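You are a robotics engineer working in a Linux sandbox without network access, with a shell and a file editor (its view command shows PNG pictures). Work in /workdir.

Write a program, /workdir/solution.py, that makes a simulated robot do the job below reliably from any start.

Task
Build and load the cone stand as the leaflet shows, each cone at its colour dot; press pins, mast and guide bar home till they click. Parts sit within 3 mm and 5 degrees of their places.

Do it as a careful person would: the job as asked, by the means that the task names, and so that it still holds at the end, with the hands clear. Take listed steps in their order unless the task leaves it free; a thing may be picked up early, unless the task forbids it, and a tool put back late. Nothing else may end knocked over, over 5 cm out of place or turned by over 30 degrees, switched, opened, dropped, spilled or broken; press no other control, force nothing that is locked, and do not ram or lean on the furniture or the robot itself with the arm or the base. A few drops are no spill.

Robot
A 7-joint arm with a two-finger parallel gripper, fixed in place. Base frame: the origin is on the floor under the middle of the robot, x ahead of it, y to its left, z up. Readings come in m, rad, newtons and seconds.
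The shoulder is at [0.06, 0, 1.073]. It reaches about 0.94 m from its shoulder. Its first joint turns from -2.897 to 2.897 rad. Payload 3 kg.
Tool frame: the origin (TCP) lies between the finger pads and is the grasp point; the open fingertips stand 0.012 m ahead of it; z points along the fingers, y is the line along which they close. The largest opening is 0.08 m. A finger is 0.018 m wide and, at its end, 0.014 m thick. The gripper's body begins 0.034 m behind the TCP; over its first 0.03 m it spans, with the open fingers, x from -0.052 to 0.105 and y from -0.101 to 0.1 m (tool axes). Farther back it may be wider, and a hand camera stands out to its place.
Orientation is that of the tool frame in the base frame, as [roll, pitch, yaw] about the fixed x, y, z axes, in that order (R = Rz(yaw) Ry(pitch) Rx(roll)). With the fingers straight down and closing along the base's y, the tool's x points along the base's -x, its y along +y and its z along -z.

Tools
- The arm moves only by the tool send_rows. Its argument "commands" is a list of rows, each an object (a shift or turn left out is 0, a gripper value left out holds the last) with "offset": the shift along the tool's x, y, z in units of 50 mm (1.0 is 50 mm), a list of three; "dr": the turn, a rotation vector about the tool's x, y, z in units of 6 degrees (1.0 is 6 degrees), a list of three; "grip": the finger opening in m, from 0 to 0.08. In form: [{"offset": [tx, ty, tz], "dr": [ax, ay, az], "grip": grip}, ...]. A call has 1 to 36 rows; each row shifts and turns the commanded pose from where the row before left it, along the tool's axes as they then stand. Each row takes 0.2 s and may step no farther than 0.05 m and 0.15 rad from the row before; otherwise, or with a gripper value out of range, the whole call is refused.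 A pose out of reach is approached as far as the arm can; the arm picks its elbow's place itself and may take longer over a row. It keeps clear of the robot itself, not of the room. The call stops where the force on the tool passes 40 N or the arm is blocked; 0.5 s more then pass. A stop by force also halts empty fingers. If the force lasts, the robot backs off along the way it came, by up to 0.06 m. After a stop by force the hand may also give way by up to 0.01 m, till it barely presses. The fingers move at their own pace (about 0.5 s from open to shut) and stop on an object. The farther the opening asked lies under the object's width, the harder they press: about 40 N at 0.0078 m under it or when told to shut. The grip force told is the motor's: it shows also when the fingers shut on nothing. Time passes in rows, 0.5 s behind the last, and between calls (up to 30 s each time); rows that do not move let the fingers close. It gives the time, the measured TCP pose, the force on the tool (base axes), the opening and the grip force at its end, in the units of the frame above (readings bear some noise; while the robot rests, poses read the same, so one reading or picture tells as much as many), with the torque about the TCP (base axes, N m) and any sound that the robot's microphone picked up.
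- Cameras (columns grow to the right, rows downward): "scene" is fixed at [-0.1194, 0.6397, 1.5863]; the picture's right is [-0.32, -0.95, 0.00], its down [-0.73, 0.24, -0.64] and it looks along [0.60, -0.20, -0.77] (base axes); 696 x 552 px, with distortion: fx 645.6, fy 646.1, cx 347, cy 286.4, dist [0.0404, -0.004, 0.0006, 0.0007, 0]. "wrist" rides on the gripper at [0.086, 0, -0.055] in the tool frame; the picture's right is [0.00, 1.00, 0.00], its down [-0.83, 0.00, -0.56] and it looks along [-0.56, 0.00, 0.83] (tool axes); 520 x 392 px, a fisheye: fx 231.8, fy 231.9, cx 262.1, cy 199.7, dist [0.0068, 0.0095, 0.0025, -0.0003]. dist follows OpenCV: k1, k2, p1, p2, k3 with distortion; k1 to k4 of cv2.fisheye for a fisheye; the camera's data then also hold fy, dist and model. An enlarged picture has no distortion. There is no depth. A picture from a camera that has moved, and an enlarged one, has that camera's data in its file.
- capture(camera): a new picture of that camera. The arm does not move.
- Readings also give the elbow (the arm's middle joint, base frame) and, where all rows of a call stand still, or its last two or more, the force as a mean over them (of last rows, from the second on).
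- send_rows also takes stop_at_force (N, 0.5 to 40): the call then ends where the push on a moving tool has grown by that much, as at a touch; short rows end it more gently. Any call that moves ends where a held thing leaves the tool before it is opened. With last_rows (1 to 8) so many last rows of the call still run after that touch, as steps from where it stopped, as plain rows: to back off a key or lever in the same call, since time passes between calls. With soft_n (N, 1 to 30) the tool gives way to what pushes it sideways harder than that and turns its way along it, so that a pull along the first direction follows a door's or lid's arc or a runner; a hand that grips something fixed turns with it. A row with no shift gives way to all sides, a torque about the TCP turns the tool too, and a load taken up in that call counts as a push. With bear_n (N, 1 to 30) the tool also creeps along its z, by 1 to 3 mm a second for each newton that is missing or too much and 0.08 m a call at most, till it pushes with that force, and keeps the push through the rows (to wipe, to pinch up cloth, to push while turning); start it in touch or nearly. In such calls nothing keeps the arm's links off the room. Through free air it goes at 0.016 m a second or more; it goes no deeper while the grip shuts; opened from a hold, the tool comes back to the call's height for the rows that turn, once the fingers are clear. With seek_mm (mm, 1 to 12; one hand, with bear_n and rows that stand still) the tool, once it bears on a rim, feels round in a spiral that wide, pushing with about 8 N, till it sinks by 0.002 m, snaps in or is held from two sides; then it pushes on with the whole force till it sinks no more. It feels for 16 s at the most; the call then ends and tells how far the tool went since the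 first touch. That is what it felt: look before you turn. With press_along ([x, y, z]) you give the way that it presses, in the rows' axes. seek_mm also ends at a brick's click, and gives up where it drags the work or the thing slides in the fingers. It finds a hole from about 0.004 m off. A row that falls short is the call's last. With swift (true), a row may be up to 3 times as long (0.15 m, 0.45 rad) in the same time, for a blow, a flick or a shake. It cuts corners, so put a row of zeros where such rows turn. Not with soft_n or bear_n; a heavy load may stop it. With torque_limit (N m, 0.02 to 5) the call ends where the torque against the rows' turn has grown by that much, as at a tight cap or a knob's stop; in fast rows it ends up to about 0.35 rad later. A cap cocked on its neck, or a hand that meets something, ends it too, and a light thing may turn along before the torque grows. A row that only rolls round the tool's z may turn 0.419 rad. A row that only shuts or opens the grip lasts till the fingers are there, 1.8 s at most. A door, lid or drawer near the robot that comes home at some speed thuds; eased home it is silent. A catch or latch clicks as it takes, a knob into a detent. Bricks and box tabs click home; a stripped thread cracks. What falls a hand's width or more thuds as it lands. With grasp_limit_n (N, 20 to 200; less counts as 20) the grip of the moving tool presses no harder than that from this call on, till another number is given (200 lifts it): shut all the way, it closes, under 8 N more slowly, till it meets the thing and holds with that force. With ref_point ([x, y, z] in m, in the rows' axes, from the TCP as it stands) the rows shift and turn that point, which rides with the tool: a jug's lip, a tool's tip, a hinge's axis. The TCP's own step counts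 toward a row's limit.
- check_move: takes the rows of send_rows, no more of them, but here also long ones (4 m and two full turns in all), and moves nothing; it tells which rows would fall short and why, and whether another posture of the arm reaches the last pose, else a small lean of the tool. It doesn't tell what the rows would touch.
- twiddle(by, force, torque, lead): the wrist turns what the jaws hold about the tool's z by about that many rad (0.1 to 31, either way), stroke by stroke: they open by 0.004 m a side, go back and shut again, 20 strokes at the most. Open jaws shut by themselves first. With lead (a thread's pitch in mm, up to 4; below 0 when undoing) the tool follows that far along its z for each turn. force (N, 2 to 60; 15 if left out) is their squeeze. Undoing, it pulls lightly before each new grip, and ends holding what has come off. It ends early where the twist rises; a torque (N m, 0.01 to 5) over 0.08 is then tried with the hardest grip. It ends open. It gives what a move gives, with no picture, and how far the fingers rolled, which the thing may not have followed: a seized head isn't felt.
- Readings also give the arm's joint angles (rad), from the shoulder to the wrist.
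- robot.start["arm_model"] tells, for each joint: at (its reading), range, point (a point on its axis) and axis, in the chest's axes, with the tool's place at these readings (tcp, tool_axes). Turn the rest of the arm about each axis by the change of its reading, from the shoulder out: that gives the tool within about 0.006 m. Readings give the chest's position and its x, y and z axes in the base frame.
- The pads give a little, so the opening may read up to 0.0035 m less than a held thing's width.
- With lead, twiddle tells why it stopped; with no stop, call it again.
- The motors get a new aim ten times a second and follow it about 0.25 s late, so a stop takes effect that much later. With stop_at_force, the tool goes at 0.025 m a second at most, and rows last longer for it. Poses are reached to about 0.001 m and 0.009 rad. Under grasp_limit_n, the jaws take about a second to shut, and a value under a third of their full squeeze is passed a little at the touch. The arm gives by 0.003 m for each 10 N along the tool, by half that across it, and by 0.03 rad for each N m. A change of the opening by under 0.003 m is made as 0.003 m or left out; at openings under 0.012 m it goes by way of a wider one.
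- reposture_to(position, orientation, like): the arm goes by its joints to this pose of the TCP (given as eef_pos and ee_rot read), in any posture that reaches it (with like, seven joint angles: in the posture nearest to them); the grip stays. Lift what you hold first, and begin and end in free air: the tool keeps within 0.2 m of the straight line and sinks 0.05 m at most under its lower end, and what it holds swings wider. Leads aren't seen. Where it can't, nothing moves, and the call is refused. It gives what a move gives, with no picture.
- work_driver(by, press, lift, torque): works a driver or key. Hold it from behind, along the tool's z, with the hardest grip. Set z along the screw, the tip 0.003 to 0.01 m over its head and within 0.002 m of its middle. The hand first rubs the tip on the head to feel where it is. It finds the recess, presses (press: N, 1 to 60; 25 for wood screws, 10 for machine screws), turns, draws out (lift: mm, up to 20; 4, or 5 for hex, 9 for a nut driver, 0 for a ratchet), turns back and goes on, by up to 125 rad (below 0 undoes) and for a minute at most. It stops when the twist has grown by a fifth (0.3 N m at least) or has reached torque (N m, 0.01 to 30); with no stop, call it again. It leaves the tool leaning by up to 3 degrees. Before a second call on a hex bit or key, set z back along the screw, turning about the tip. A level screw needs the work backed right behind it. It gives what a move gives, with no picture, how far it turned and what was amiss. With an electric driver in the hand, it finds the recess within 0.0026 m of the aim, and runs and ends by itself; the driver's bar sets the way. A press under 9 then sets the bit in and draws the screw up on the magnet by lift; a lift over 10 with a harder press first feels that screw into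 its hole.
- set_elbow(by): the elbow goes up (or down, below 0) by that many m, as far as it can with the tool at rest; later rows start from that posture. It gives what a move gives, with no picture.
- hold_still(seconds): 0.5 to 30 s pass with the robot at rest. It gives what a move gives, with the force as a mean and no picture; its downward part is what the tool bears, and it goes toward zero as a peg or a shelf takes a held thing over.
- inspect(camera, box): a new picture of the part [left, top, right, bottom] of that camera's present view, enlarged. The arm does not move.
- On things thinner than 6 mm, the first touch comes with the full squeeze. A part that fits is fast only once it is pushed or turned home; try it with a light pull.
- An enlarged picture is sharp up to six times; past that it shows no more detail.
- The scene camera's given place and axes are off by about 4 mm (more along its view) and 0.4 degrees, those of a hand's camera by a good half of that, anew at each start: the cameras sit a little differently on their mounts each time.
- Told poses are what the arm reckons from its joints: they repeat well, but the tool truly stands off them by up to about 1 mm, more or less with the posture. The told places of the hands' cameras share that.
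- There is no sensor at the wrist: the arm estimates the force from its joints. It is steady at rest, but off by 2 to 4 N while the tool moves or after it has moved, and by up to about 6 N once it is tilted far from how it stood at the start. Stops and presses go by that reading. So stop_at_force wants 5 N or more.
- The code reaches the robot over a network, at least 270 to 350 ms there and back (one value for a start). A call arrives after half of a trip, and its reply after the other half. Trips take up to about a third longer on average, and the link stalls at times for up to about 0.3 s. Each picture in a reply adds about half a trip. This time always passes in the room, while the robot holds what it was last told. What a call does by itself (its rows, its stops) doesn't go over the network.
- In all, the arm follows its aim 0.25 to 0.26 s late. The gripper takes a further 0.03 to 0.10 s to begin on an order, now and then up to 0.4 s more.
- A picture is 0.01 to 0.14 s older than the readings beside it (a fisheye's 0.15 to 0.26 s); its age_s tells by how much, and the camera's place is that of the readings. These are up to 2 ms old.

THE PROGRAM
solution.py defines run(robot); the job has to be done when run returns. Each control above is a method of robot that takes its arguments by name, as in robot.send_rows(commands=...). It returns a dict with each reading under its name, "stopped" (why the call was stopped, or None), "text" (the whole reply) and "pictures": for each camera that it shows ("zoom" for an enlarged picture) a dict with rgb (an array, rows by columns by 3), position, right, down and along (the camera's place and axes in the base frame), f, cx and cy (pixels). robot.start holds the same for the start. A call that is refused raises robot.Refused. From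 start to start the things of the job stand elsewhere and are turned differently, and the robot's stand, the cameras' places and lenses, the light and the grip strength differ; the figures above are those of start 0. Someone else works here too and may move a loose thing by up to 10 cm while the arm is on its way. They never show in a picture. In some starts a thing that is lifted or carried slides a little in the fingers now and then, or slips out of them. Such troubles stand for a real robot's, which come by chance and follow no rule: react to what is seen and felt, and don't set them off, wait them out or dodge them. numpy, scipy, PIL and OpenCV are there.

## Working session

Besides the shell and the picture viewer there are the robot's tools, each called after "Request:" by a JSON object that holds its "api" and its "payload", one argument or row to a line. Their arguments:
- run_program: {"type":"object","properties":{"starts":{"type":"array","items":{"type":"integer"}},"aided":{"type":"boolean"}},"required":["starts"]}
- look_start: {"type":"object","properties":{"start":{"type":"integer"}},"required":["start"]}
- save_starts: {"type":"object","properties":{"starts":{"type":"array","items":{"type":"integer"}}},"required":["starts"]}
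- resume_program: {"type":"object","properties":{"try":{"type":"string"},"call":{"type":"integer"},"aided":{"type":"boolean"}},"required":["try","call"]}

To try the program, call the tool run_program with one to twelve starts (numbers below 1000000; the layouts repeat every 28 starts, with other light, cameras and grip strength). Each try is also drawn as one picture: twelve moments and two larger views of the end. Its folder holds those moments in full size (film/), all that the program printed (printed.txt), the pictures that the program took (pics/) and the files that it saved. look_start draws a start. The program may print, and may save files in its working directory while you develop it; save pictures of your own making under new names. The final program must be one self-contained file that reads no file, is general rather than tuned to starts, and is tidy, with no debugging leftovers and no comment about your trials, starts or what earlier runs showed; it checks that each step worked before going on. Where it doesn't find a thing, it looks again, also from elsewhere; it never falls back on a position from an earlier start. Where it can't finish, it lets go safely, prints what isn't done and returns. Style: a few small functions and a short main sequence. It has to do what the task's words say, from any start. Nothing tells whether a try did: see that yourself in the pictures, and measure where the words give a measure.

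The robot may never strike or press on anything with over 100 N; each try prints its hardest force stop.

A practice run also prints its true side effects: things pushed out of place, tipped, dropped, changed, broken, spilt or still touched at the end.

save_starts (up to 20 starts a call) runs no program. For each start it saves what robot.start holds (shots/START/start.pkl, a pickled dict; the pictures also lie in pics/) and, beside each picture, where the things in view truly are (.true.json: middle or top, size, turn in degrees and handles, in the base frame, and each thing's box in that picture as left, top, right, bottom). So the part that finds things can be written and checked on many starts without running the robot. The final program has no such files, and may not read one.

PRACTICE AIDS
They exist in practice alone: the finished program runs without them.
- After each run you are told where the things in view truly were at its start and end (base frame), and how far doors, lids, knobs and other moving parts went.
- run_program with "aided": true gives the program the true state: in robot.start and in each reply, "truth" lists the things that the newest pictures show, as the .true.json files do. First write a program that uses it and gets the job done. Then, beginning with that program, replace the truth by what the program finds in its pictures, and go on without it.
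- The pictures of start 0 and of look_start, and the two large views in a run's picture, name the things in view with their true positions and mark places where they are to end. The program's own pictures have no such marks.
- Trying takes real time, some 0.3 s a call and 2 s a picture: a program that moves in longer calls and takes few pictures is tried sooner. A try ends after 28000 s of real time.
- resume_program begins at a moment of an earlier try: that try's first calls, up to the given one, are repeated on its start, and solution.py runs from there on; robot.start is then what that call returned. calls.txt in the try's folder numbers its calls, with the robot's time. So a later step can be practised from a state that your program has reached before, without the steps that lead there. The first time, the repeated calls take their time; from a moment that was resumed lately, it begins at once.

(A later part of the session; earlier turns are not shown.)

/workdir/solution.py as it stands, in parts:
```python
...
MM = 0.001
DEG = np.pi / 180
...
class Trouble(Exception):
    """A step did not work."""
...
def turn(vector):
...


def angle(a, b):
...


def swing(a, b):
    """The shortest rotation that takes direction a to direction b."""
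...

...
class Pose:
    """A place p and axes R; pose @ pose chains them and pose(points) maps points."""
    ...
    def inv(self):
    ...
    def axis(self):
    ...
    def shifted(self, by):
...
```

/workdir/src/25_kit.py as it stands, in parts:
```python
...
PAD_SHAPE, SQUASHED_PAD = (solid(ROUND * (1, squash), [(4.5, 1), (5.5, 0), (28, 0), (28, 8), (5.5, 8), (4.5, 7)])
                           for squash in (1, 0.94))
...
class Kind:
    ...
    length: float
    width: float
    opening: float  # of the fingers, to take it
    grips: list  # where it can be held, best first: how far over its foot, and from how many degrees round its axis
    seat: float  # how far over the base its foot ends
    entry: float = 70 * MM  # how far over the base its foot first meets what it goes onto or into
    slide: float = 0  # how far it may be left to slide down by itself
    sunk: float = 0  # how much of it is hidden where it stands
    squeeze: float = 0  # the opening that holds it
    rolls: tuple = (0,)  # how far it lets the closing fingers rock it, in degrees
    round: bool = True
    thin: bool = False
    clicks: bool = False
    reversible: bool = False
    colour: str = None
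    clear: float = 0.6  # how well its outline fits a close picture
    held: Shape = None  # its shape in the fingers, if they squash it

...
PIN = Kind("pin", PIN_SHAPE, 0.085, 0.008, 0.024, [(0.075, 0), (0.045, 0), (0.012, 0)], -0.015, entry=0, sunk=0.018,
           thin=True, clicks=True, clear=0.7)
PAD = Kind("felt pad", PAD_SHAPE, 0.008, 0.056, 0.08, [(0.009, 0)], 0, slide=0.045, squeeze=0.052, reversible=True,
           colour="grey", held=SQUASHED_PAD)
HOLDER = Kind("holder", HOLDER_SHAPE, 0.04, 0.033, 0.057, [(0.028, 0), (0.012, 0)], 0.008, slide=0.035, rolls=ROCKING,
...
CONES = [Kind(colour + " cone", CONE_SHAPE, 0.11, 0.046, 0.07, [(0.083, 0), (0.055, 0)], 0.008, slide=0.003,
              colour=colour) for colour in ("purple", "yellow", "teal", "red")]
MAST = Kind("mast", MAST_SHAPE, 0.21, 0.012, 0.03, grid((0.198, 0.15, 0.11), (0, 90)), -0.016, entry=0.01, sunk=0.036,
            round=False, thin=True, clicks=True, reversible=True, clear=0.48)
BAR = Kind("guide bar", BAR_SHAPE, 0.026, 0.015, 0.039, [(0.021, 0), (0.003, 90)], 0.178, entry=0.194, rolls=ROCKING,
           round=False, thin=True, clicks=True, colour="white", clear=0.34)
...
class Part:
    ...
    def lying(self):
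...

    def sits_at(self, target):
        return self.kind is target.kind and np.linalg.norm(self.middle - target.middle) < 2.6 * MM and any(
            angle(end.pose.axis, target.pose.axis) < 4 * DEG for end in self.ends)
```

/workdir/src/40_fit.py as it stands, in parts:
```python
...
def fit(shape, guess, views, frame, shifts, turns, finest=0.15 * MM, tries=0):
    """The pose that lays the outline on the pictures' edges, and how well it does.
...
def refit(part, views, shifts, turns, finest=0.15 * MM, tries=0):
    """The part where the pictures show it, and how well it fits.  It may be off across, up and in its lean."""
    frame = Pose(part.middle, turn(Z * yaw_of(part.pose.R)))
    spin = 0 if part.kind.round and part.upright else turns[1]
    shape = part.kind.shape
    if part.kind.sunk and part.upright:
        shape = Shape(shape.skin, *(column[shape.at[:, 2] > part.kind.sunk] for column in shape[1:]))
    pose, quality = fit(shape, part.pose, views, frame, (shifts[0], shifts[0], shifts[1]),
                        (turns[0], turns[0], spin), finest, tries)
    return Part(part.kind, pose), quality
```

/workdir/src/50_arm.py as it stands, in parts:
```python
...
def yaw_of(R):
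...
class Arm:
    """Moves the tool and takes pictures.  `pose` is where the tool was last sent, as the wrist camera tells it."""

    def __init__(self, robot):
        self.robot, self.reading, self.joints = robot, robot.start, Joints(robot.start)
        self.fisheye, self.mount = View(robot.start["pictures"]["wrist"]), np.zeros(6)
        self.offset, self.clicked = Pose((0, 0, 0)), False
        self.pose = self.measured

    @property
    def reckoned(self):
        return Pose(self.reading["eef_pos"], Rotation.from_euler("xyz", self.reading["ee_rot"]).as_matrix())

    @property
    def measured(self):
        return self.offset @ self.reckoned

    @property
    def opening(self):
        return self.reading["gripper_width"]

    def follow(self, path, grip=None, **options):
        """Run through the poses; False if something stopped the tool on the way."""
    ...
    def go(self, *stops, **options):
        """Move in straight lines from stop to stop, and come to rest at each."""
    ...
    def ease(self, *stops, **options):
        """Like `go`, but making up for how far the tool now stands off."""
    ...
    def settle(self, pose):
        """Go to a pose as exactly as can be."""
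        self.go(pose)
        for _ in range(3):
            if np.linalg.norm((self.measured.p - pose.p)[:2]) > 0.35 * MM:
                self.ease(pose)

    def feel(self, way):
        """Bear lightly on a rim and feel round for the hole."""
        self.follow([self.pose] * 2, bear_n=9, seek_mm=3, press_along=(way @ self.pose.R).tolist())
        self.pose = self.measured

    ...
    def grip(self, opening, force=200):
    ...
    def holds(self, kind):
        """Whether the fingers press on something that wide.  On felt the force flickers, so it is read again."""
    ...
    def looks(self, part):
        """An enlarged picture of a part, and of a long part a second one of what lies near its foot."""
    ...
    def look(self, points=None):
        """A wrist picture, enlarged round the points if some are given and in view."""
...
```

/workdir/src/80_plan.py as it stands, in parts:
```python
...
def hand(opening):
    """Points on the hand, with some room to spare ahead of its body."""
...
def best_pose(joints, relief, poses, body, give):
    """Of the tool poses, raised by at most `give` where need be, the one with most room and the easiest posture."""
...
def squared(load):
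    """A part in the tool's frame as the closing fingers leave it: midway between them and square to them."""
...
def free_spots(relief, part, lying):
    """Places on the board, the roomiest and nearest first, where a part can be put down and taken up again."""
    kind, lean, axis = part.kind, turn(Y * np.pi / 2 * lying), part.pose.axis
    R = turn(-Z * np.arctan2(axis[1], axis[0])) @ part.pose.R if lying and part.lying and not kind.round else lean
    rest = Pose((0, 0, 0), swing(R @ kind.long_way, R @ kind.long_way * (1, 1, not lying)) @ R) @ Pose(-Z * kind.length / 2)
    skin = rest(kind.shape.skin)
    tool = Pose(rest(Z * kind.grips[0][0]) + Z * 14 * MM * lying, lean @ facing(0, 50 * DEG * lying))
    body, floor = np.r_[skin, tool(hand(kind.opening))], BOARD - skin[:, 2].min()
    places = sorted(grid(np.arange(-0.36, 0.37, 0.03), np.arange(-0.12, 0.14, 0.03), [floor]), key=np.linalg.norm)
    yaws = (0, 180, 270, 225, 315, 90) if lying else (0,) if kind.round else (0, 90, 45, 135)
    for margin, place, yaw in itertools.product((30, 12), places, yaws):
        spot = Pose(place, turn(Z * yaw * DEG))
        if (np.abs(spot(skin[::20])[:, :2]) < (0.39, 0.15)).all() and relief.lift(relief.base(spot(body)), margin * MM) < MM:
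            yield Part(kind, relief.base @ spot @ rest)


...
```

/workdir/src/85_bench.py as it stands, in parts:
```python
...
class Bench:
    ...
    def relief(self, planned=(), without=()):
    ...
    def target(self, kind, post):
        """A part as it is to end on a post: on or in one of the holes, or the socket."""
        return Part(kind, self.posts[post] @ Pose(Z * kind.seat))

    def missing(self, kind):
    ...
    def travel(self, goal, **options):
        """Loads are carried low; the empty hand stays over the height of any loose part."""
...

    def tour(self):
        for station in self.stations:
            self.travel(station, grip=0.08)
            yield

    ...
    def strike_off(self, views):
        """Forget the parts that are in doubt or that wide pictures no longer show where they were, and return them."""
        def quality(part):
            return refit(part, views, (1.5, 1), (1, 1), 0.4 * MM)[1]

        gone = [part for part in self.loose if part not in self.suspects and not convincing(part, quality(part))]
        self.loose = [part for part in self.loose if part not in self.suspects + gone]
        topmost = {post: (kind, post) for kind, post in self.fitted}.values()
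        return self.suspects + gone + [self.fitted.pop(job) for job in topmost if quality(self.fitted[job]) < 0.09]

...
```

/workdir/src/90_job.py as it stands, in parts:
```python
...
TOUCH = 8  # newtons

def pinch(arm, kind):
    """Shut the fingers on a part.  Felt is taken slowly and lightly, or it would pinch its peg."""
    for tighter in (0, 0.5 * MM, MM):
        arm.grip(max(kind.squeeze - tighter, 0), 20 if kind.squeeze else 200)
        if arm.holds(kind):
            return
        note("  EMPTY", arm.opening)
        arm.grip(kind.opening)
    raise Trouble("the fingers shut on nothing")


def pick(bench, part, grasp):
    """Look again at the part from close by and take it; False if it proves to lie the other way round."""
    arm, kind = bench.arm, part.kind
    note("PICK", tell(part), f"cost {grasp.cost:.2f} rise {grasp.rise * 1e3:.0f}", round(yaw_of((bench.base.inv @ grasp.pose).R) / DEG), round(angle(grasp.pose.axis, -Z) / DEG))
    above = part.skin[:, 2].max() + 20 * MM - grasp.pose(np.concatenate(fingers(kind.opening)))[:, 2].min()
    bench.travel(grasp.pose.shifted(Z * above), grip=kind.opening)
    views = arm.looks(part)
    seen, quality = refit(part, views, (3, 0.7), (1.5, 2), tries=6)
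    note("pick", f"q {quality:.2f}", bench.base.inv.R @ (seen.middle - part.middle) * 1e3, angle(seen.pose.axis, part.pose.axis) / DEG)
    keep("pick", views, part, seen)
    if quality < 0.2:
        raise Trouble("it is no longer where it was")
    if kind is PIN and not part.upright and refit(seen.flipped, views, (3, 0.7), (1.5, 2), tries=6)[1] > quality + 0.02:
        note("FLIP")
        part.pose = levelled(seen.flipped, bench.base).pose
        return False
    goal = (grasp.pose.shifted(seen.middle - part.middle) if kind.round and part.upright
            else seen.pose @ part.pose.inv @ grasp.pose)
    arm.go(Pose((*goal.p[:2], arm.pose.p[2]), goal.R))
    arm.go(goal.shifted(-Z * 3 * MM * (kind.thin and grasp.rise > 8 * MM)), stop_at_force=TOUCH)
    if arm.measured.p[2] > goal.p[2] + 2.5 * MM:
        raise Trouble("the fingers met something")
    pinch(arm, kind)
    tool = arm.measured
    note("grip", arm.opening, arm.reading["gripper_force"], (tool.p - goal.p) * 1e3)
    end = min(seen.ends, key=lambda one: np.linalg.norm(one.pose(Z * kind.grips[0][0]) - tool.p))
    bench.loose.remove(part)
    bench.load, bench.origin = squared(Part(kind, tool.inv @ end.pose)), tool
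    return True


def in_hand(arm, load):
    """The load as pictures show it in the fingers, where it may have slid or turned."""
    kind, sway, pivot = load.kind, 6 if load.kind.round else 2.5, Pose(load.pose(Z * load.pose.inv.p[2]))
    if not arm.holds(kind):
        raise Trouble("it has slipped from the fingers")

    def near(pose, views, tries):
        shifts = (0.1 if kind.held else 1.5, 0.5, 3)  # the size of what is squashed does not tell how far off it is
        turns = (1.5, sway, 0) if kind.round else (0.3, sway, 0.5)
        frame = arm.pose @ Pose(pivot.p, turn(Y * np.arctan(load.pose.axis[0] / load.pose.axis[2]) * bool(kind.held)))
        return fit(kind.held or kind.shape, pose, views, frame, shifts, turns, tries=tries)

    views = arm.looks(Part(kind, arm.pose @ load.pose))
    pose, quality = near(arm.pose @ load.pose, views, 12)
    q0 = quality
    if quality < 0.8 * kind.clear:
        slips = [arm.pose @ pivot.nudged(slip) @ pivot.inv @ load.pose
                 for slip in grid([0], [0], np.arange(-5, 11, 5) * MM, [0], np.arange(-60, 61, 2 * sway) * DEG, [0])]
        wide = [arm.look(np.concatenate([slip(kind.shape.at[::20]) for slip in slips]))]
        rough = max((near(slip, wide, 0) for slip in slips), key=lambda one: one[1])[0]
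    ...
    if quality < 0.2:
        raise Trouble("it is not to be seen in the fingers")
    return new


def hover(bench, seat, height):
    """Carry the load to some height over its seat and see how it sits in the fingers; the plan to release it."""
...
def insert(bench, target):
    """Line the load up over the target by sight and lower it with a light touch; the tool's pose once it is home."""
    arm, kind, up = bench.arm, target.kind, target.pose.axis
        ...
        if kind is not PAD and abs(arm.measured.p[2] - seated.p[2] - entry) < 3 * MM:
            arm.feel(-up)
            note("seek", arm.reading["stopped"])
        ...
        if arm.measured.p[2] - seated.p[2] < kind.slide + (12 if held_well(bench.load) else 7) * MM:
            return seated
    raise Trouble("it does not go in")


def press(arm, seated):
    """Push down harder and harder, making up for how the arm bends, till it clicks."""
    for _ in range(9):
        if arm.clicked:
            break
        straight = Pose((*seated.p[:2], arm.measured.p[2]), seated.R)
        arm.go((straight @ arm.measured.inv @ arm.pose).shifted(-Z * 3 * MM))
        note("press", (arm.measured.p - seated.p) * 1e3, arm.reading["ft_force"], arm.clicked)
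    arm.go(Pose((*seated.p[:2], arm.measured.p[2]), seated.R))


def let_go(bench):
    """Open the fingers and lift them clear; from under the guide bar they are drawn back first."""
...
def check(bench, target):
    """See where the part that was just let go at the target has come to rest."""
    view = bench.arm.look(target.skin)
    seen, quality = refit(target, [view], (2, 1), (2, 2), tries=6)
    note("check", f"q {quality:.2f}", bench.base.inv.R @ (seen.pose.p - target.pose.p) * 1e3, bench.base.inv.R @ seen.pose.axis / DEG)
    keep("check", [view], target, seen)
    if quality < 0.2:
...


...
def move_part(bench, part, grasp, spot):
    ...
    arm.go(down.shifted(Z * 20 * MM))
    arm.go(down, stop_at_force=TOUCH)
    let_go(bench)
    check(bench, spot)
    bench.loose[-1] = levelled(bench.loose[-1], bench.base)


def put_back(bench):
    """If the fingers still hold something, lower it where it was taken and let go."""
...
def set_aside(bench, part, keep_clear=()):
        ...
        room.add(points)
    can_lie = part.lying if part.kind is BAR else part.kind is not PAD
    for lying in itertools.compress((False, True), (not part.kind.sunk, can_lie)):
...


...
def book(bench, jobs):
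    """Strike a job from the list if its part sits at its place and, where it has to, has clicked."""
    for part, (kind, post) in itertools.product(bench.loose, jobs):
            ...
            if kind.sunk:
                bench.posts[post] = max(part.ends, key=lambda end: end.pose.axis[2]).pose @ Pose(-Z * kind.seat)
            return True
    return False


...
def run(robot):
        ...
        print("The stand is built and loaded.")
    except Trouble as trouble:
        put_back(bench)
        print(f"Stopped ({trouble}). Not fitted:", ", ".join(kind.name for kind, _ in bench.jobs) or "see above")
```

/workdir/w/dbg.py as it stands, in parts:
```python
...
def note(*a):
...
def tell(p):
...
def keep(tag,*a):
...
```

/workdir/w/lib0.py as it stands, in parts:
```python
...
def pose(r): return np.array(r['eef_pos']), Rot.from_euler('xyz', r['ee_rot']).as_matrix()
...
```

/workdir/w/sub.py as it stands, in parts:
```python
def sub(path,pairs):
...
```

```bash
cd /workdir; cp -r src old/src_035; cat > w/p1.py <<'E'
exec(open('w/sub.py').read())
sub('src/25_kit.py',[
("    squeeze: float = 0  # the opening that holds it\n","    squeezes: tuple = (0,)  # the openings that may hold it, to be tried in turn\n"),
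("slide=0.045, squeeze=0.052, reversible=True,\n           colour=\"grey\", held=SQUASHED_PAD)","slide=0.045, reversible=True,\n           squeezes=(0.052, 0.0515, 0.051, 0.05, 0.049), colour=\"grey\", held=SQUASHED_PAD)"),
(("    def sits_at(self, target):",None),'''    def sits_at(self, target):
        """Only a cone has play to the side, so for the others a miss that way is mostly the camera's."""
        miss = (self.middle - target.middle) * (1 if self.kind in CONES else (0.5, 0.5, 1))
        return self.kind is target.kind and np.linalg.norm(miss) < 2.6 * MM and any(
            angle(end.pose.axis, target.pose.axis) < 4 * DEG for end in self.ends)


'''),
("    @property\n    def lying(self):","    @property\n    def planted(self):\n        return self.upright and self.kind.sunk > 0\n\n    @property\n    def lying(self):"),
])
sub('src/40_fit.py',[
("    frame = Pose(part.middle, turn(Z * yaw_of(part.pose.R)))","    frame = Pose(part.pose(Z * part.kind.sunk / 2) if part.planted else part.middle, turn(Z * yaw_of(part.pose.R)))"),
("    if part.kind.sunk and part.upright:","    if part.planted:"),
])
sub('src/50_arm.py',[
("        self.offset, self.clicked = Pose((0, 0, 0)), False\n","        self.offset, self.clicked = Pose((0, 0, 0)), False\n        self.centre = np.zeros(3)  # where pictures show the middle between the fingers, in the tool's frame\n"),
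("def feel(self, way):","def feel(self, way, reach):"),("seek_mm=3,","seek_mm=reach,"),
])
sub('src/80_plan.py',[
(("    kind, lean, axis = part.kind","    skin = rest(kind.shape.skin)"),'''    kind, lean, axis = part.kind, turn(Y * np.pi / 2 * lying), part.pose.axis
    R = lean @ turn(Z * np.pi / 2 * (lying and kind is BAR))
    if kind is MAST and part.lying:
        R = turn(-Z * np.arctan2(axis[1], axis[0])) @ part.pose.R
    rest = Pose((0, 0, 0), swing(R[:, 2], lean[:, 2]) @ R) @ Pose(-Z * kind.length / 2)
'''),
("np.arange(-0.12, 0.14, 0.03)","np.arange(-0.09, 0.14, 0.03)"),
])
sub('src/85_bench.py',[
('''        """A part as it is to end on a post: on or in one of the holes, or the socket."""
        return Part(kind, self.posts[post] @ Pose(Z * kind.seat))
''','''        """A part as it is to end on a post: one of the holes or the socket.  A cone does not lean with its pin."""
        post = self.posts[post]
        return Part(kind, Pose(post.p, self.base.R if kind in CONES else post.R) @ Pose(Z * kind.seat))
'''),
("        return self.suspects + gone + [self.fitted.pop(job) for job in topmost if quality(self.fitted[job]) < 0.09]",
 "        pulled = [job for job in topmost if job[0].sunk and quality(self.fitted[job]) < 0.09]\n        return self.suspects + gone + [self.fitted.pop(job) for job in pulled]"),
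("    def tour(self):",'''    def side_looks(self, part, pose):
        """Close pictures of a part from beside a tool pose.  They add what one line of sight does not tell."""
        sides = [pose @ Pose(Y * side) for side in (-0.07, 0.07)]
        station = best_pose(self.arm.joints, self.relief([part]), sides, hand(0.08) + 15 * MM * Z, 0.1).pose
        if station is None:
            return []
        self.travel(station)
        return self.arm.looks(part)

    def tour(self):'''),
])
sub('src/90_job.py',[
(("def pinch(arm, kind):","def pick("),'''def pinch(arm, kind):
    """Shut the fingers on a part; the tool's pose.  Felt would pinch its peg, so it is held as lightly as lifts it."""
    down = arm.pose
    for opening in kind.squeezes:
        arm.grip(opening, 20 if opening else 200)
        tool = arm.measured
        if arm.holds(kind) and (not opening or arm.go(down.shifted(Z * 17 * MM)) and arm.holds(kind)):
            return tool
        note("  EMPTY", arm.opening)
        arm.grip(kind.opening)
        arm.ease(down, stop_at_force=TOUCH)
    raise Trouble("the fingers shut on nothing")


'''),
('''    bench.travel(grasp.pose.shifted(Z * above), grip=kind.opening)
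    views = arm.looks(part)
''','''    views = bench.side_looks(part, grasp.pose.shifted(Z * above)) if kind is BAR else []
    bench.travel(grasp.pose.shifted(Z * above), grip=kind.opening)
    views += arm.looks(part)
'''),
("            else seen.pose @ part.pose.inv @ grasp.pose)\n","            else seen.pose @ part.pose.inv @ grasp.pose) @ Pose(-arm.centre)\n"),
("    pinch(arm, kind)\n    tool = arm.measured\n","    tool = pinch(arm, kind)\n"),
("    bench.load, bench.origin = squared(Part(kind, tool.inv @ end.pose)), tool\n",
 "    bench.load, bench.origin = Part(kind, squared(Part(kind, tool.inv @ end.pose)).pose.shifted(arm.centre)), tool\n"),
(("    def near(pose, views, tries):","    views = arm.looks(Part(kind, arm.pose @ load.pose))"),
'''    def near(pose, views, tries):
        """Neither the size of squashed felt nor the look along the guide bar tells how far off they are."""
        blind = kind is PAD or kind is BAR and abs(load.pose.R[1, 0]) < 0.5
        frame = arm.pose @ Pose(pivot.p, turn(Y * np.arctan(load.pose.axis[0] / load.pose.axis[2]) * blind))
        turns = (1.5, sway, 0) if kind.round else (0.3, sway, 0.5)
        return fit(kind.held or kind.shape, pose, views, frame, (0.1 if blind else 1.5, 0.5, 3), turns, tries=tries)

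'''),
('''        raise Trouble("it is not to be seen in the fingers")
''','''        raise Trouble("it is not to be seen in the fingers")
    if kind is PIN and quality > 0.8 * kind.clear:
        arm.centre = new.pose(Z * new.pose.inv.p[2]) * Y
'''),
("    for _ in range(3):\n        rise = hover(","    for reach in (3, 5, 7):\n        rise = hover("),
("arm.feel(-up)","arm.feel(-up, reach)"),
("            return seated\n    raise Trouble(\"it does not go in\")","            return Pose(arm.measured.p, seated.R)\n    raise Trouble(\"it does not go in\")"),
("the tool's pose once it is home.","the tool's pose once it is in."),
('''    for _ in range(9):
        if arm.clicked:
            break
        straight''','''    for _ in range(9):
        straight'''),
("arm.reading[\"ft_force\"], arm.clicked)\n    arm.go(Pose((*seated","arm.reading[\"ft_force\"], arm.clicked)\n        if arm.clicked:\n            break\n    arm.go(Pose((*seated"),
('''    view = bench.arm.look(target.skin)
    seen, quality = refit(target, [view], (2, 1), (2, 2), tries=6)
''','''    views = [bench.arm.look(target.skin)]
    if target.kind is MAST and target.planted:
        views += bench.side_looks(target, bench.arm.pose)
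    seen, quality = refit(target, views, (0.3 if target.planted else 2, 1), (2, 2), tries=6)
'''),
('keep("check", [view], target, seen)','keep("check", views, target, seen)'),
("    arm.go(down, stop_at_force=TOUCH)\n    let_go(bench)\n    check(bench, spot)","    arm.go(down, stop_at_force=TOUCH)\n    arm.go(arm.measured)\n    let_go(bench)\n    check(bench, spot)"),
("    can_lie = part.lying if part.kind is BAR","    can_lie = not part.upright if part.kind is BAR"),
('''                bench.posts[post] = max(part.ends, key=lambda end: end.pose.axis[2]).pose @ Pose(-Z * kind.seat)
''','''                foot, pose = bench.posts[post].p, max(part.ends, key=lambda end: end.pose.axis[2]).pose
                bench.posts[post] = Pose(foot, swing(pose.axis, pose(Z * kind.length) - foot) @ pose.R)
'''),
('''    """Strike a job from the list if its part sits at its place and, where it has to, has clicked."""''',
 '''    """Strike off a job whose part sits at its place and, where it has to, has clicked.  Note how pins and mast lean."""'''),
("    except Trouble as trouble:\n        put_back(bench)","    except Exception as trouble:\n        note(\"END\", traceback.format_exc())\n        put_back(bench)"),
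])
E
python3 w/p1.py; ./build.sh w/dbg.py; python3 -c "import ast;ast.parse(open('solution.py').read())"; cat w/t33.py; time python3 w/t33.py 28 29 30 31 33 36 37 40 41 2>&1 | tail -40 | cut -c1-200
```

```text
# offline: stock and the whole plan, with moves that always work
exec(open('w/dev.py').read())
import os
start=pickle.load(open('shots/0/start.pkl','rb')); LOG=[]
def fake(bench,part,grasp,seat):
    J=bench.arm.joints; rel=bench.relief(); g=grasp.pose
    route(J,rel,bench.arm.pose,g,hand(.08),0.1)
    end=min(part.ends,key=lambda e:np.linalg.norm(e.pose(Z*part.kind.grips[0][0])-g.p))
    load=squared(Part(part.kind,g.inv@end.pose)); bench.loose.remove(part); rel=bench.relief()
    r=plan_release(J,rel,load,seat)
    if r.pose is None: raise Trouble('no room after squaring')
    route(J,rel,g,r.pose,np.r_[hand(part.kind.width),load.skin],TABLE); bench.arm.pose=r.pose
    d=lambda c:f'yaw{yaw_of((bench.base.inv@c.pose).R)/DEG:.0f} tilt{angle(c.pose.axis,-Z)/DEG:.0f} up{c.rise*1e3:.0f}'
    if grasp.cost>1.5 or not any(same_place(seat,bench.target(part.kind,i)) for i in range(5)): LOG.append(f'{tell(part)}->{tell(seat)} c{grasp.cost:.1f} {d(grasp)} | {d(r)}')
    bench.loose.append(Part(seat.kind,seat.pose)); bench.arm.clicked=np.linalg.norm(load.pose.inv.p[:2])<6*MM
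fit_part=move_part=fake
def push(bench,part,start,end):
    shift=end.p-start.p
    LOG.append(f'push {tell(part)} by {np.round(bench.base.inv.R@shift*1e3)} yaw{yaw_of((bench.base.inv@start).R)/DEG:.0f} tilt{angle(start.axis,-Z)/DEG:.0f}')
    part.pose=part.pose.shifted(shift)
def _search(s): raise Trouble('search')
Bench.search=_search; Bench.travel=lambda s,g:None
note=lambda *a:None
def stocked(n):
    class R: pass
    r=R(); r.start=start; b=Bench(r); f=f'w/stock{n}.pkl'
    if not os.path.exists(f):
        V,base,mount,err,S=survey(n); vs=[V[f'fish{i}'] for i in range(6)]; BASE[0]=b.base=base
        b.measure=lambda g:vs; globals()['base_guesses']=lambda arm:[base]
        b.take_stock()
        pickle.dump(((base.p,base.R),b.furniture,[(p.kind.name,p.pose.p,p.pose.R) for p in b.loose],[(k.name,i) for k,i in b.jobs]),open(f,'wb'))
    base,b.furniture,loose,jobs=pickle.load(open(f,'rb')); BASE[0]=b.base=Pose(*base)
    b.loose=[Part(KINDS[k],Pose(p,R)) for k,p,R in loose]; b.leaflet=[(KINDS[k],i) for k,i in jobs]; b.posts=[b.base@Pose(p) for p in (*HOLES,SOCKET)]
    return b
def finish(b,until=0):
    try:
        while len(b.jobs)>until:
            for _ in range(20):
                if advance(b): break
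            else: return 'LOOP'
        return 'ok'
    except Trouble as t: return f'FAIL {b.jobs[0][0].name} {t}'
if __name__=='__main__' and sys.argv[0].endswith('t33.py'):
  for n in map(int,sys.argv[1:]):
    t0=time.time(); b=stocked(n); LOG.clear(); print(n,len(b.loose),[tell(p) for p in b.loose if not p.upright],finish(b),'%.0fs'%(time.time()-t0),*['\n    '+l for l in LOG],flush=True)
28 18 [] ok 9s 
    felt(328,128,-11|0^132)->felt(117,0,4|0^-0) c1.6 yaw42 tilt10 up0 | yaw120 tilt10 up31 
    guid(-29,135,-9|0^-0)->guid(240,-90,-9|0^-0) c0.5 yaw180 tilt0 up0 | yaw0 tilt0 up0
29 18 [] ok 10s 
    felt(328,128,-11|0^109)->felt(117,0,4|0^0) c1.5 yaw64 tilt10 up0 | yaw120 tilt10 up31 
    guid(-18,157,-9|0^5)->guid(240,-90,-9|0^0) c2.4 yaw5 tilt10 up0 | yaw-0 tilt0 up0 
    red(-355,161,33|0^-171)->red(117,0,63|0^0) c6.2 yaw112 tilt50 up0 | yaw180 tilt50 up0
30 18 [] ok 10s 
    guid(-29,135,-9|0^-0)->guid(240,-90,-9|0^-0) c0.2 yaw180 tilt0 up0 | yaw0 tilt0 up0
31 18 ['hold(285,-159,-7|21^-91)'] ok 9s 
    guid(-29,136,-9|0^-0)->guid(240,-90,-9|0^-0) c0.6 yaw180 tilt0 up0 | yaw0 tilt0 up0
33 18 [] ok 27s 
    mast(166,128,83|0^-176)->mast(180,-90,-16|90^0) c5.3 yaw-1 tilt40 up0 | yaw-0 tilt50 up11 
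    guid(-30,135,-9|0^0)->guid(210,90,-9|0^0) c0.7 yaw-180 tilt0 up0 | yaw-0 tilt0 up0 
    mast(180,-90,-16|90^0)->mast(-0,58,89|0^0) c4.8 yaw-0 tilt50 up11 | yaw180 tilt40 up0
36 18 ['hold(431,-115,-16|99^-11)'] ok 9s 
    hold(431,-115,-16|99^-11)->hold(117,0,28|0^0) c5.1 yaw-11 tilt49 up3 | yaw180 tilt50 up0 
    guid(-29,134,-9|0^0)->guid(240,-90,-9|0^-0) c0.6 yaw-180 tilt0 up0 | yaw0 tilt0 up0
37 18 ['hold(434,-101,-16|98^-4)'] ok 9s 
    hold(434,-101,-16|98^-4)->hold(117,-0,28|0^180) c4.9 yaw-4 tilt48 up2 | yaw180 tilt50 up0 
    guid(-28,135,-9|0^-0)->guid(240,-90,-9|0^-0) c0.2 yaw180 tilt0 up0 | yaw0 tilt0 up0
40 18 [] ok 9s 
    felt(235,129,-11|0^-111)->felt(39,0,4|0^0) c1.9 yaw144 tilt10 up0 | yaw165 tilt10 up31 
    felt(328,129,-11|0^160)->felt(117,0,4|0^0) c1.9 yaw70 tilt20 up1 | yaw120 tilt20 up31 
    guid(-8,153,-9|0^13)->guid(240,-90,-9|0^0) c2.3 yaw13 tilt10 up0 | yaw-0 tilt0 up0
41 18 ['hold(405,69,-7|23^-2)'] ok 9s 
    guid(-29,135,-9|0^-0)->guid(240,-90,-9|0^0) c1.8 yaw180 tilt10 up0 | yaw-0 tilt0 up0
real	1m42.741s
user	2m42.786s
sys	0m2.979s
```

Request:
{"api": "run_program", "payload": {
  "starts": [85,61,68,69,95,114],
  "aided": true
}}

```text
start 85: the program ran to its end; ended at 731 s after 407 calls; force stops 0; side effects: none; picture: runs/036_start85/film.png
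truly, at the start (base frame, m): felt pad middle [0.739, 0.414, 0.76], turned -45.0 degrees; cone holder middle [0.453, 0.374, 0.769], turned -165.0 degrees; overlock cone middle [0.215, 0.735, 0.804], turned -110.0 degrees; felt pad middle [0.804, 0.349, 0.76], turned -45.0 degrees; cone holder middle [0.511, 0.332, 0.769], turned -148.0 degrees; overlock cone middle [0.366, 0.73, 0.804], turned 131.0 degrees; felt pad middle [0.675, 0.35, 0.76], turned -45.0 degrees; cone holder middle [0.632, 0.277, 0.769], turned 80.0 degrees; overlock cone middle [0.318, 0.663, 0.804], turned -136.0 degrees; felt pad middle [0.74, 0.285, 0.76], turned -45.0 degrees; cone holder middle [0.654, 0.155, 0.769], turned 75.0 degrees; overlock cone middle [0.344, 0.853, 0.804], turned -123.0 degrees; spool pin middle [0.315, 0.513, 0.791], turned -45.0 degrees; spool pin middle [0.35, 0.477, 0.791], turned -45.0 degrees; spool pin middle [0.385, 0.442, 0.791], turned -45.0 degrees; spool pin middle [0.421, 0.407, 0.791], turned -45.0 degrees
truly, at the end (base frame, m): felt pad middle [0.51, 0.461, 0.775], turned -132.0 degrees; overlock cone middle [0.399, 0.571, 0.834], turned -124.0 degrees; felt pad middle [0.565, 0.406, 0.775], turned 15.0 degrees; overlock cone middle [0.454, 0.517, 0.834], turned 157.0 degrees; felt pad middle [0.454, 0.516, 0.775], turned -5.0 degrees; overlock cone middle [0.509, 0.461, 0.834], turned -163.0 degrees; felt pad middle [0.399, 0.572, 0.775], turned 16.0 degrees; overlock cone middle [0.565, 0.406, 0.834], turned -65.0 degrees; guide mast middle [0.523, 0.53, 0.86], turned -44.0 degrees; thread guide bar middle [0.523, 0.53, 0.967], turned -44.0 degrees; cone stand base middle [0.493, 0.5, 0.765], turned -45.0 degrees; cone stand kit board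 middle [0.491, 0.499, 0.757], turned -45.0 degrees
The stand is built and loaded.

start 61: the program ran to its end; ended at 815 s after 410 calls; force stops 0; side effects: none; picture: runs/036_start61/film.png
truly, at the start (base frame, m): felt pad middle [0.704, 0.449, 0.76], turned -45.0 degrees; cone holder middle [0.486, 0.353, 0.769], turned 55.0 degrees; overlock cone middle [0.15, 0.636, 0.804], turned 92.0 degrees; felt pad middle [0.769, 0.384, 0.76], turned -45.0 degrees; cone holder middle [0.682, 0.526, 0.769], turned -67.0 degrees; overlock cone middle [0.332, 0.742, 0.804], turned -45.0 degrees; felt pad middle [0.64, 0.385, 0.76], turned -45.0 degrees; cone holder middle [0.565, 0.312, 0.769], turned -172.0 degrees; overlock cone middle [0.257, 0.684, 0.804], turned -46.0 degrees; felt pad middle [0.705, 0.32, 0.76], turned -45.0 degrees; cone holder middle [0.415, 0.404, 0.769], turned 82.0 degrees; overlock cone middle [0.226, 0.766, 0.804], turned -52.0 degrees; spool pin middle [0.279, 0.548, 0.791], turned -45.0 degrees; spool pin middle [0.315, 0.513, 0.791], turned -45.0 degrees; spool pin middle [0.35, 0.477, 0.791], turned -45.0 degrees; spool pin middle [0.385, 0.442, 0.791], turned -45.0 degrees
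truly, at the end (base frame, m): felt pad middle [0.529, 0.441, 0.775], turned -81.0 degrees; overlock cone middle [0.364, 0.607, 0.834], turned 60.0 degrees; felt pad middle [0.474, 0.497, 0.775], turned 29.0 degrees; cone holder middle [0.529, 0.441, 0.799], turned -70.0 degrees; overlock cone middle [0.419, 0.551, 0.834], turned -36.0 degrees; felt pad middle [0.363, 0.607, 0.775], turned 3.0 degrees; overlock cone middle [0.474, 0.496, 0.834], turned -69.0 degrees; felt pad middle [0.419, 0.552, 0.775], turned -1.0 degrees; overlock cone middle [0.529, 0.442, 0.834], turned -68.0 degrees; guide mast middle [0.487, 0.565, 0.86], turned 135.0 degrees; thread guide bar middle [0.487, 0.565, 0.967], turned -45.0 degrees; cone stand base middle [0.458, 0.536, 0.765], turned -45.0 degrees; cone stand kit board middle [0.456, 0.534, 0.757], turned -45.0 degrees
The stand is built and loaded.

start 68: the program ran to its end; ended at 603 s after 329 calls; force stops 0; side effects: none; picture: runs/036_start68/film.png
truly, at the start (base frame, m): felt pad middle [0.739, 0.414, 0.76], turned -45.0 degrees; cone holder middle [0.468, 0.369, 0.769], turned -122.0 degrees; overlock cone middle [0.19, 0.716, 0.804], turned 134.0 degrees; felt pad middle [0.804, 0.349, 0.76], turned -45.0 degrees; cone holder middle [0.61, 0.225, 0.769], turned 75.0 degrees; overlock cone middle [0.351, 0.663, 0.804], turned 14.0 degrees; felt pad middle [0.675, 0.35, 0.76], turned -45.0 degrees; cone holder middle [0.643, 0.289, 0.769], turned -2.0 degrees; overlock cone middle [0.263, 0.569, 0.804], turned -168.0 degrees; felt pad middle [0.74, 0.285, 0.76], turned -45.0 degrees; cone holder middle [0.676, 0.185, 0.769], turned 80.0 degrees; overlock cone middle [0.367, 0.771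, 0.804], turned 113.0 degrees; spool pin middle [0.315, 0.513, 0.791], turned -45.0 degrees; spool pin middle [0.35, 0.477, 0.791], turned -45.0 degrees; spool pin middle [0.385, 0.442, 0.791], turned -45.0 degrees; spool pin middle [0.421, 0.407, 0.791], turned -45.0 degrees
truly, at the end (base frame, m): felt pad middle [0.565, 0.405, 0.775], turned 176.0 degrees; overlock cone middle [0.4, 0.571, 0.834], turned 109.0 degrees; felt pad middle [0.51, 0.461, 0.775], turned 26.0 degrees; overlock cone middle [0.455, 0.517, 0.834], turned 30.0 degrees; felt pad middle [0.454, 0.516, 0.775], turned 4.0 degrees; cone holder middle [0.565, 0.406, 0.799], turned -4.0 degrees; overlock cone middle [0.51, 0.461, 0.834], turned 169.0 degrees; felt pad middle [0.4, 0.572, 0.775], turned 18.0 degrees; overlock cone middle [0.565, 0.407, 0.834], turned 122.0 degrees; guide mast middle [0.523, 0.53, 0.86], turned -45.0 degrees; thread guide bar middle [0.523, 0.53, 0.967], turned -45.0 degrees; cone stand base middle [0.493, 0.5, 0.765], turned -45.0 degrees; cone stand kit board middle [0.491, 0.499, 0.757], turned -45.0 degrees
The stand is built and loaded.

start 69: the program ran to its end; ended at 966 s after 532 calls; force stops 0; side effects: none; picture: runs/036_start69/film.png
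truly, at the start (base frame, m): felt pad middle [0.704, 0.308, 0.76], turned -45.0 degrees; cone holder middle [0.445, 0.252, 0.769], turned 56.0 degrees; overlock cone middle [0.208, 0.642, 0.804], turned -104.0 degrees; felt pad middle [0.769, 0.243, 0.76], turned -45.0 degrees; cone holder middle [0.544, 0.188, 0.769], turned -158.0 degrees; overlock cone middle [0.335, 0.614, 0.804], turned 151.0 degrees; felt pad middle [0.64, 0.244, 0.76], turned -45.0 degrees; cone holder middle [0.593, 0.149, 0.769], turned 52.0 degrees; overlock cone middle [0.274, 0.559, 0.804], turned -144.0 degrees; felt pad middle [0.705, 0.179, 0.76], turned -45.0 degrees; cone holder middle [0.781, 0.145, 0.765], turned 111.0 degrees; overlock cone middle [0.297, 0.714, 0.804], turned 12.0 degrees; spool pin middle [0.279, 0.407, 0.791], turned -45.0 degrees; spool pin middle [0.315, 0.371, 0.791], turned -45.0 degrees; spool pin middle [0.35, 0.336, 0.791], turned -45.0 degrees; spool pin middle [0.385, 0.301, 0.791], turned -45.0 degrees
truly, at the end (base frame, m): felt pad middle [0.528, 0.3, 0.775], turned -174.0 degrees; overlock cone middle [0.364, 0.466, 0.834], turned -94.0 degrees; felt pad middle [0.473, 0.355, 0.775], turned -32.0 degrees; overlock cone middle [0.42, 0.41, 0.834], turned 130.0 degrees; felt pad middle [0.418, 0.41, 0.775], turned 1.0 degrees; overlock cone middle [0.473, 0.355, 0.834], turned 138.0 degrees; felt pad middle [0.364, 0.465, 0.775], turned 22.0 degrees; overlock cone middle [0.529, 0.3, 0.834], turned -18.0 degrees; guide mast middle [0.487, 0.424, 0.86], turned 135.0 degrees; thread guide bar middle [0.487, 0.424, 0.967], turned 135.0 degrees; cone stand base middle [0.458, 0.394, 0.765], turned -45.0 degrees; cone stand kit board middle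 [0.456, 0.393, 0.757], turned -45.0 degrees
The stand is built and loaded.

start 95: the program ran to its end; ended at 629 s after 329 calls; force stops 0; side effects: none; picture: runs/036_start95/film.png
truly, at the start (base frame, m): felt pad middle [0.598, 0.414, 0.76], turned -45.0 degrees; cone holder middle [0.353, 0.333, 0.769], turned -103.0 degrees; overlock cone middle [0.04, 0.718, 0.804], turned -145.0 degrees; felt pad middle [0.663, 0.349, 0.76], turned -45.0 degrees; cone holder middle [0.403, 0.304, 0.769], turned -45.0 degrees; overlock cone middle [0.252, 0.721, 0.804], turned 98.0 degrees; felt pad middle [0.534, 0.35, 0.76], turned -45.0 degrees; cone holder middle [0.445, 0.24, 0.769], turned -45.0 degrees; overlock cone middle [0.116, 0.594, 0.804], turned -103.0 degrees; felt pad middle [0.599, 0.285, 0.76], turned -45.0 degrees; cone holder middle [0.509, 0.164, 0.769], turned -22.0 degrees; overlock cone middle [0.094, 0.791, 0.804], turned 144.0 degrees; spool pin middle [0.173, 0.513, 0.791], turned -45.0 degrees; spool pin middle [0.209, 0.477, 0.791], turned -45.0 degrees; spool pin middle [0.244, 0.442, 0.791], turned -45.0 degrees; spool pin middle [0.279, 0.407, 0.791], turned -45.0 degrees
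truly, at the end (base frame, m): felt pad middle [0.423, 0.406, 0.775], turned -95.0 degrees; overlock cone middle [0.258, 0.571, 0.834], turned -166.0 degrees; felt pad middle [0.368, 0.46, 0.775], turned 22.0 degrees; overlock cone middle [0.314, 0.517, 0.834], turned 120.0 degrees; felt pad middle [0.313, 0.516, 0.775], turned -1.0 degrees; overlock cone middle [0.368, 0.462, 0.834], turned -135.0 degrees; felt pad middle [0.257, 0.572, 0.775], turned 11.0 degrees; overlock cone middle [0.424, 0.406, 0.834], turned 146.0 degrees; guide mast middle [0.381, 0.53, 0.86], turned 135.0 degrees; thread guide bar middle [0.381, 0.53, 0.967], turned -45.0 degrees; cone stand base middle [0.352, 0.5, 0.765], turned -45.0 degrees; cone stand kit board middle [0.35, 0.499, 0.757], turned -45.0 degrees
The stand is built and loaded.

start 114: the program ran to its end; ended at 1195 s after 655 calls; force stops 0; side effects: none; picture: runs/036_start114/film.png
truly, at the start (base frame, m): felt pad middle [0.633, 0.378, 0.76], turned -45.0 degrees; cone holder middle [0.509, 0.173, 0.769], turned 164.0 degrees; overlock cone middle [0.107, 0.688, 0.804], turned 47.0 degrees; felt pad middle [0.698, 0.313, 0.76], turned -45.0 degrees; cone holder middle [0.489, 0.25, 0.769], turned -46.0 degrees; overlock cone middle [0.25, 0.694, 0.804], turned -168.0 degrees; felt pad middle [0.569, 0.315, 0.76], turned -45.0 degrees; cone holder middle [0.557, 0.228, 0.769], turned -167.0 degrees; overlock cone middle [0.071, 0.581, 0.804], turned -53.0 degrees; felt pad middle [0.634, 0.25, 0.76], turned -45.0 degrees; cone holder middle [0.316, 0.278, 0.764], turned 122.0 degrees; overlock cone middle [0.177, 0.762, 0.804], turned 49.0 degrees; spool pin middle [0.209,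 0.477, 0.791], turned -45.0 degrees; spool pin middle [0.244, 0.442, 0.791], turned -45.0 degrees; spool pin middle [0.279, 0.407, 0.791], turned -45.0 degrees; spool pin middle [0.315, 0.371, 0.791], turned -45.0 degrees
truly, at the end (base frame, m): felt pad middle [0.458, 0.371, 0.775], turned -170.0 degrees; overlock cone middle [0.294, 0.536, 0.834], turned 67.0 degrees; felt pad middle [0.404, 0.426, 0.775], turned 22.0 degrees; overlock cone middle [0.349, 0.481, 0.834], turned -175.0 degrees; felt pad middle [0.348, 0.481, 0.775], turned -2.0 degrees; overlock cone middle [0.403, 0.427, 0.834], turned -44.0 degrees; felt pad middle [0.293, 0.536, 0.775], turned 13.0 degrees; overlock cone middle [0.458, 0.37, 0.834], turned -38.0 degrees; guide mast middle [0.416, 0.494, 0.86], turned 135.0 degrees; thread guide bar middle [0.416, 0.494, 0.967], turned -45.0 degrees; cone stand base middle [0.387, 0.465, 0.765], turned -45.0 degrees; cone stand kit board middle [0.385, 0.463, 0.757], turned -45.0 degrees
The stand is built and loaded.
```

```bash
cd /workdir; cp -r src old/src_036; python3 w/ev.py 036 2>&1 | grep -v "felt.*STOPPED stopped in row [34]" | cut -c1-200 | head -90; grep -c EMPTY runs/036*/notes.txt; for d in runs/036*; do grep -A30 "PICK guid" $d/notes.txt | grep -E "\] (pick|hand|down|seek|check)" | tail -5 | cut -c1-120; echo; done
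```

```text
== 036_start114 The stand is built and loaded.
   [20] PICK pin(-134,-101,21|0^177) [26] STOPPED stopped in row 3: the held thing
         pin(-134,-101,21|0^177) -> pin(-135,-101,21|0^-148) 0.65
   [116] PICK pin(-84,-102,21|0^165) [122] STOPPED stopped in row 4: the held thin
         pin(-84,-102,21|0^165) -> pin(-85,-101,21|0^153) 0.67
   [260] PICK felt(236,129,-11|0^-109) [267] STOPPED stopped in row 26: the held thi
         felt(236,129,-11|0^-109) -> felt(235,128,-11|0^-109) 0.70
   [333] TROUBLE it has slipped from the fingers
         felt(235,128,-11|0^126) -> felt(218,112,-11|164^115) 0.73
         felt(220,115,-18|0^0) -> felt(219,112,-11|16^-1) 0.73
   [387] PICK felt(218,112,-11|16^-142) cost 2.76 rise 6 9 10
       [390] pick q 0.68 [ 0.8  0.9 -0.2] 0.594
       [394] grip 0.0522 1.5 [-0.2  0.2 -0.1]
       [397] hand q 0.69 0.69 [ 0.2 -0.1  0.4] [0.1 0.  0.3] [-0.3 -0.3 -0.1] 0.0522 1.2
       [402] down 33.4 of 33.6 [0.4 0.3] [-0.6, 2.4, 1.4] False -120 20
       [405] check q 0.68 [0.4 0.1 0.1] [ 0.1 -0.3 57.3]
   [432] PICK hold(82,-166,-8|17^-102) cost 1.44 rise 0 -146 25
       [434] pick q 0.53 [ 0.4 -0.6  1.2] 0.7988
       [437] grip 0.0309 32.1 [ 0.1  0.3 -0.1]
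       [439] hand q 0.60 0.60 [ 0.2  0.3 -0.4] [ 0.2 -0.2 -0.5] [ 1.  0. -0.] 0.0309 32.3
       [442] down 5.0 of 4.6 [-0.3 -0.5] [1.9, -0.4, 2.3] False -180 10
       [445] check q 0.44 [-0.1 -0.4  1.1] [ 0.3 -0.  57.3]
   [445] PICK hold(-423,-206,-24|86^-89) cost 4.62 rise 9 -89 36
       [447] pick q 0.36 [-0.8  1.7 -0.5] 1.9489
   [452] TROUBLE the fingers shut on nothing
         hold(290,-30,-12|0^0) -> hold(288,-31,-2|0^110) 0.71
         hold(565,250,16|90^60) -> hold(566,253,14|33^90) 0.29
== 036_start61 The stand is built and loaded.
   [187] PICK mast(166,129,83|0^144) cost 5.33 rise 0 -1 40
       [190] pick q 0.60 [0.8 0.7 0.1] 0.1919
       [193] grip 0.0081 27.8 [-0.4 -0.2  0.2]
       [196] hand q 0.53 0.53 [-0.3 -0.2 -0. ] [ 1.3 -0.3 -1.4] [0.1 0.6 0.1] 0.0081 28.1
       [202] check q 0.29 [-0.1  0.5  0.9] [57.3 -0.1 -0.2]
   [202] PICK hold(165,169,-1|4^-27) cost 0.43 rise 0 78 12
       [204] pick q 0.53 [-1.  -0.4 -0.9] 3.8796
       [207] grip 0.0324 27.9 [-0.2  0.4  0.2]
       [209] hand q 0.68 0.68 [-0.3  0.7  0.3] [-0.1 -1.2  0.2] [ 3.8  0.4 -0. ] 0.0324 27.7
       [214] down 9.0 of 9.0 [0.  0.6] [-1.3, 1.5, 0.3] False 75 11
       [217] check q 0.46 [-0.3 -0.1  0.2] [-0.3 -0.1 57.3]
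   [274] PICK red(-327,16,33|0^137) [280] STOPPED stopped in row 6: the held thin
         red(-327,16,33|0^137) -> red(-329,15,32|0^118) 0.61
   [339] PICK mast(180,-90,-16|90^180) cost 4.78 rise 11 0 50
       [342] pick q 0.39 [0.3 0.1 0.7] 0.1433
       [345] grip 0.0075 27.9 [ 0.1 -0.3 -2.1]
       [349] hand q 0.39 0.39 [ 1.6 -0.1 -1.1] [ 0.1 -1.   0.1] [ 0.2 -0.6 -0.2] 0.0075 27.5
       [354] down 1.6 of 0.0 [ 0.1 -0.5] [0.0, 0.5, 1.7] False 180 40
       [360] check q 0.44 [-0.8 -0.4  1.7] [ 0.1  0.  57.3]
== 036_start68 The stand is built and loaded.
== 036_start69 The stand is built and loaded.
   [119] PICK felt(328,129,-11|0^-67) [126] STOPPED stopped in row 9: the held thin
         felt(328,129,-11|0^-67) -> felt(327,131,-11|0^-67) 0.66
         hold(450,15,-12|0^0) -> hold(456,20,-11|0^9) 0.54
   [208] PICK felt(327,131,-11|0^-170) [215] STOPPED stopped in row 21: the held thi
   [373] PICK purp(-352,15,33|0^-0) [379] STOPPED stopped in row 5: the held thin
         purp(-352,15,33|0^-0) -> purp(-352,14,33|0^156) 0.55
== 036_start85 The stand is built and loaded.
   [108] PICK felt(236,39,-11|0^153) [113] STOPPED stopped in row 2: the held thin
   [170] TROUBLE it is no longer where it was
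         hold(315,-45,-12|0^0) -> hold(315,-43,-1|0^118) 0.67
         hold(15,240,-2|0^0) -> hold(15,236,12|147^-89) 0.43
         hold(20,245,-5|90^50) -> hold(17,253,1|147^-88) 0.40
   [337] PICK red(-355,161,23|0^-83) cost 6.21 rise 0 120 50
       [339] pick q 0.40 [ 1.8 -3.4  0.3] 3.1743
       [342] grip 0.0473 33.1 [ 0.2 -0.1  0.3]
       [346] hand q 0.30 0.40 [-8.5 -0.1  1.8] [-9.   0.5  2.4] [-0.7 -0.5  0. ] 0.0459 28.6
       [351] down -1.0 of 0.0 [0.3 0.3] [0.0, -2.8, 4.7] False 180 53
       [354] check q 0.52 [1.1 0.5 0.2] [-0.6  0.  57.3]
== 036_start95 The stand is built and loaded.
runs/036_start114/notes.txt:1
runs/036_start61/notes.txt:0
runs/036_start68/notes.txt:0
runs/036_start69/notes.txt:0
runs/036_start85/notes.txt:0
runs/036_start95/notes.txt:0
[608] pick q 0.57 [-0.7  1.   0. ] 0.3287
[635] pick q 0.34 [ 1.6 -0.3 -1.2] 0.0899
[641] hand q 0.42 0.42 [ 0.  -0.1 -0.7] [ 0.1 -0.2 -0.7] [ 0.3  0.1 -0. ] 0.0153 32.1
[646] down 1.0 of 0.0 [-0.5  0.3] [0.5, -0.5, 3.9] False 180 0
[654] check q 0.37 [-0.1  0.3  0.2] [ 0.4 -0.5 57.3]

[276] pick q 0.63 [-0.4 -1.  -0.7] 0.7605
[390] pick q 0.31 [ 2.2 -0.1 -2. ] 0.3319
[396] hand q 0.32 0.32 [ 0.1 -0.2 -0.8] [ 0.2 -0.2 -0.8] [-0.2  0.3  0.3] 0.0155 28.0
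[401] down -0.2 of 0.0 [0.4 0.3] [0.0, 0.1, 4.2] False -180 0
[409] check q 0.30 [0.2 0.5 0. ] [ 0.1 -0.3 57.3]

[286] pick q 0.59 [-1.7  0.1 -0.2] 0.2236
[311] pick q 0.38 [-1.   0.2 -1. ] 0.4053
[317] hand q 0.43 0.43 [ 0.1 -0.1 -0.6] [ 0.1 -0.3 -0.6] [ 0.5  0.  -0.1] 0.015 36.0
[320] down 0.7 of 0.0 [0.1 0.4] [-0.5, 0.0, -0.1] False 180 0
[328] check q 0.39 [ 1.3  0.1 -0.1] [-0.5  0.  57.3]

[457] hand q 0.65 0.65 [-0.7  0.2  0.3] [-0.1 -1.5  0.3] [1.1 0.4 0. ] 0.0444 30.8
[515] pick q 0.39 [ 1.6  0.1 -1. ] 0.3823
[521] hand q 0.49 0.49 [-0.3 -0.  -0.9] [-0.2 -0.1 -0.9] [ 0.1  0.3 -0.2] 0.0153 31.6
[524] down 1.2 of 0.0 [0.5 0.7] [1.7, 1.3, 1.7] False 0 0
[531] check q 0.41 [-0.9  1.   0.5] [-0.2 -0.4 57.3]

[359] pick q 0.47 [-0.9  0.2  0.1] 0.1611
[387] pick q 0.32 [ 1.1 -0.1 -0.8] 0.0898
[393] hand q 0.41 0.41 [ 0.1  0.  -0.5] [-0.1 -0.1 -0.5] [ 0.2 -0.5 -0. ] 0.0153 32.9
[398] down 0.8 of 0.0 [0.2 0.4] [-2.0, -1.0, 4.6] False -179 1
[406] check q 0.29 [ 0.7 -0.5 -0.5] [-0.8  0.4 57.3]

[285] pick q 0.57 [-0.7  0.3  0. ] 0.2276
[310] pick q 0.36 [ 0.9 -0.1 -1.4] 0.2917
[316] hand q 0.43 0.43 [ 0.1 -0.1 -0.9] [ 0.1 -0.1 -0.9] [0.2 0.1 0.1] 0.0154 37.8
[321] down 1.0 of 0.0 [-0.1  0.4] [-0.3, 1.6, 2.0] False 180 0
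[328] check q 0.36 [ 0.3  0.2 -0. ] [ 0.4 -0.3 57.3]
```

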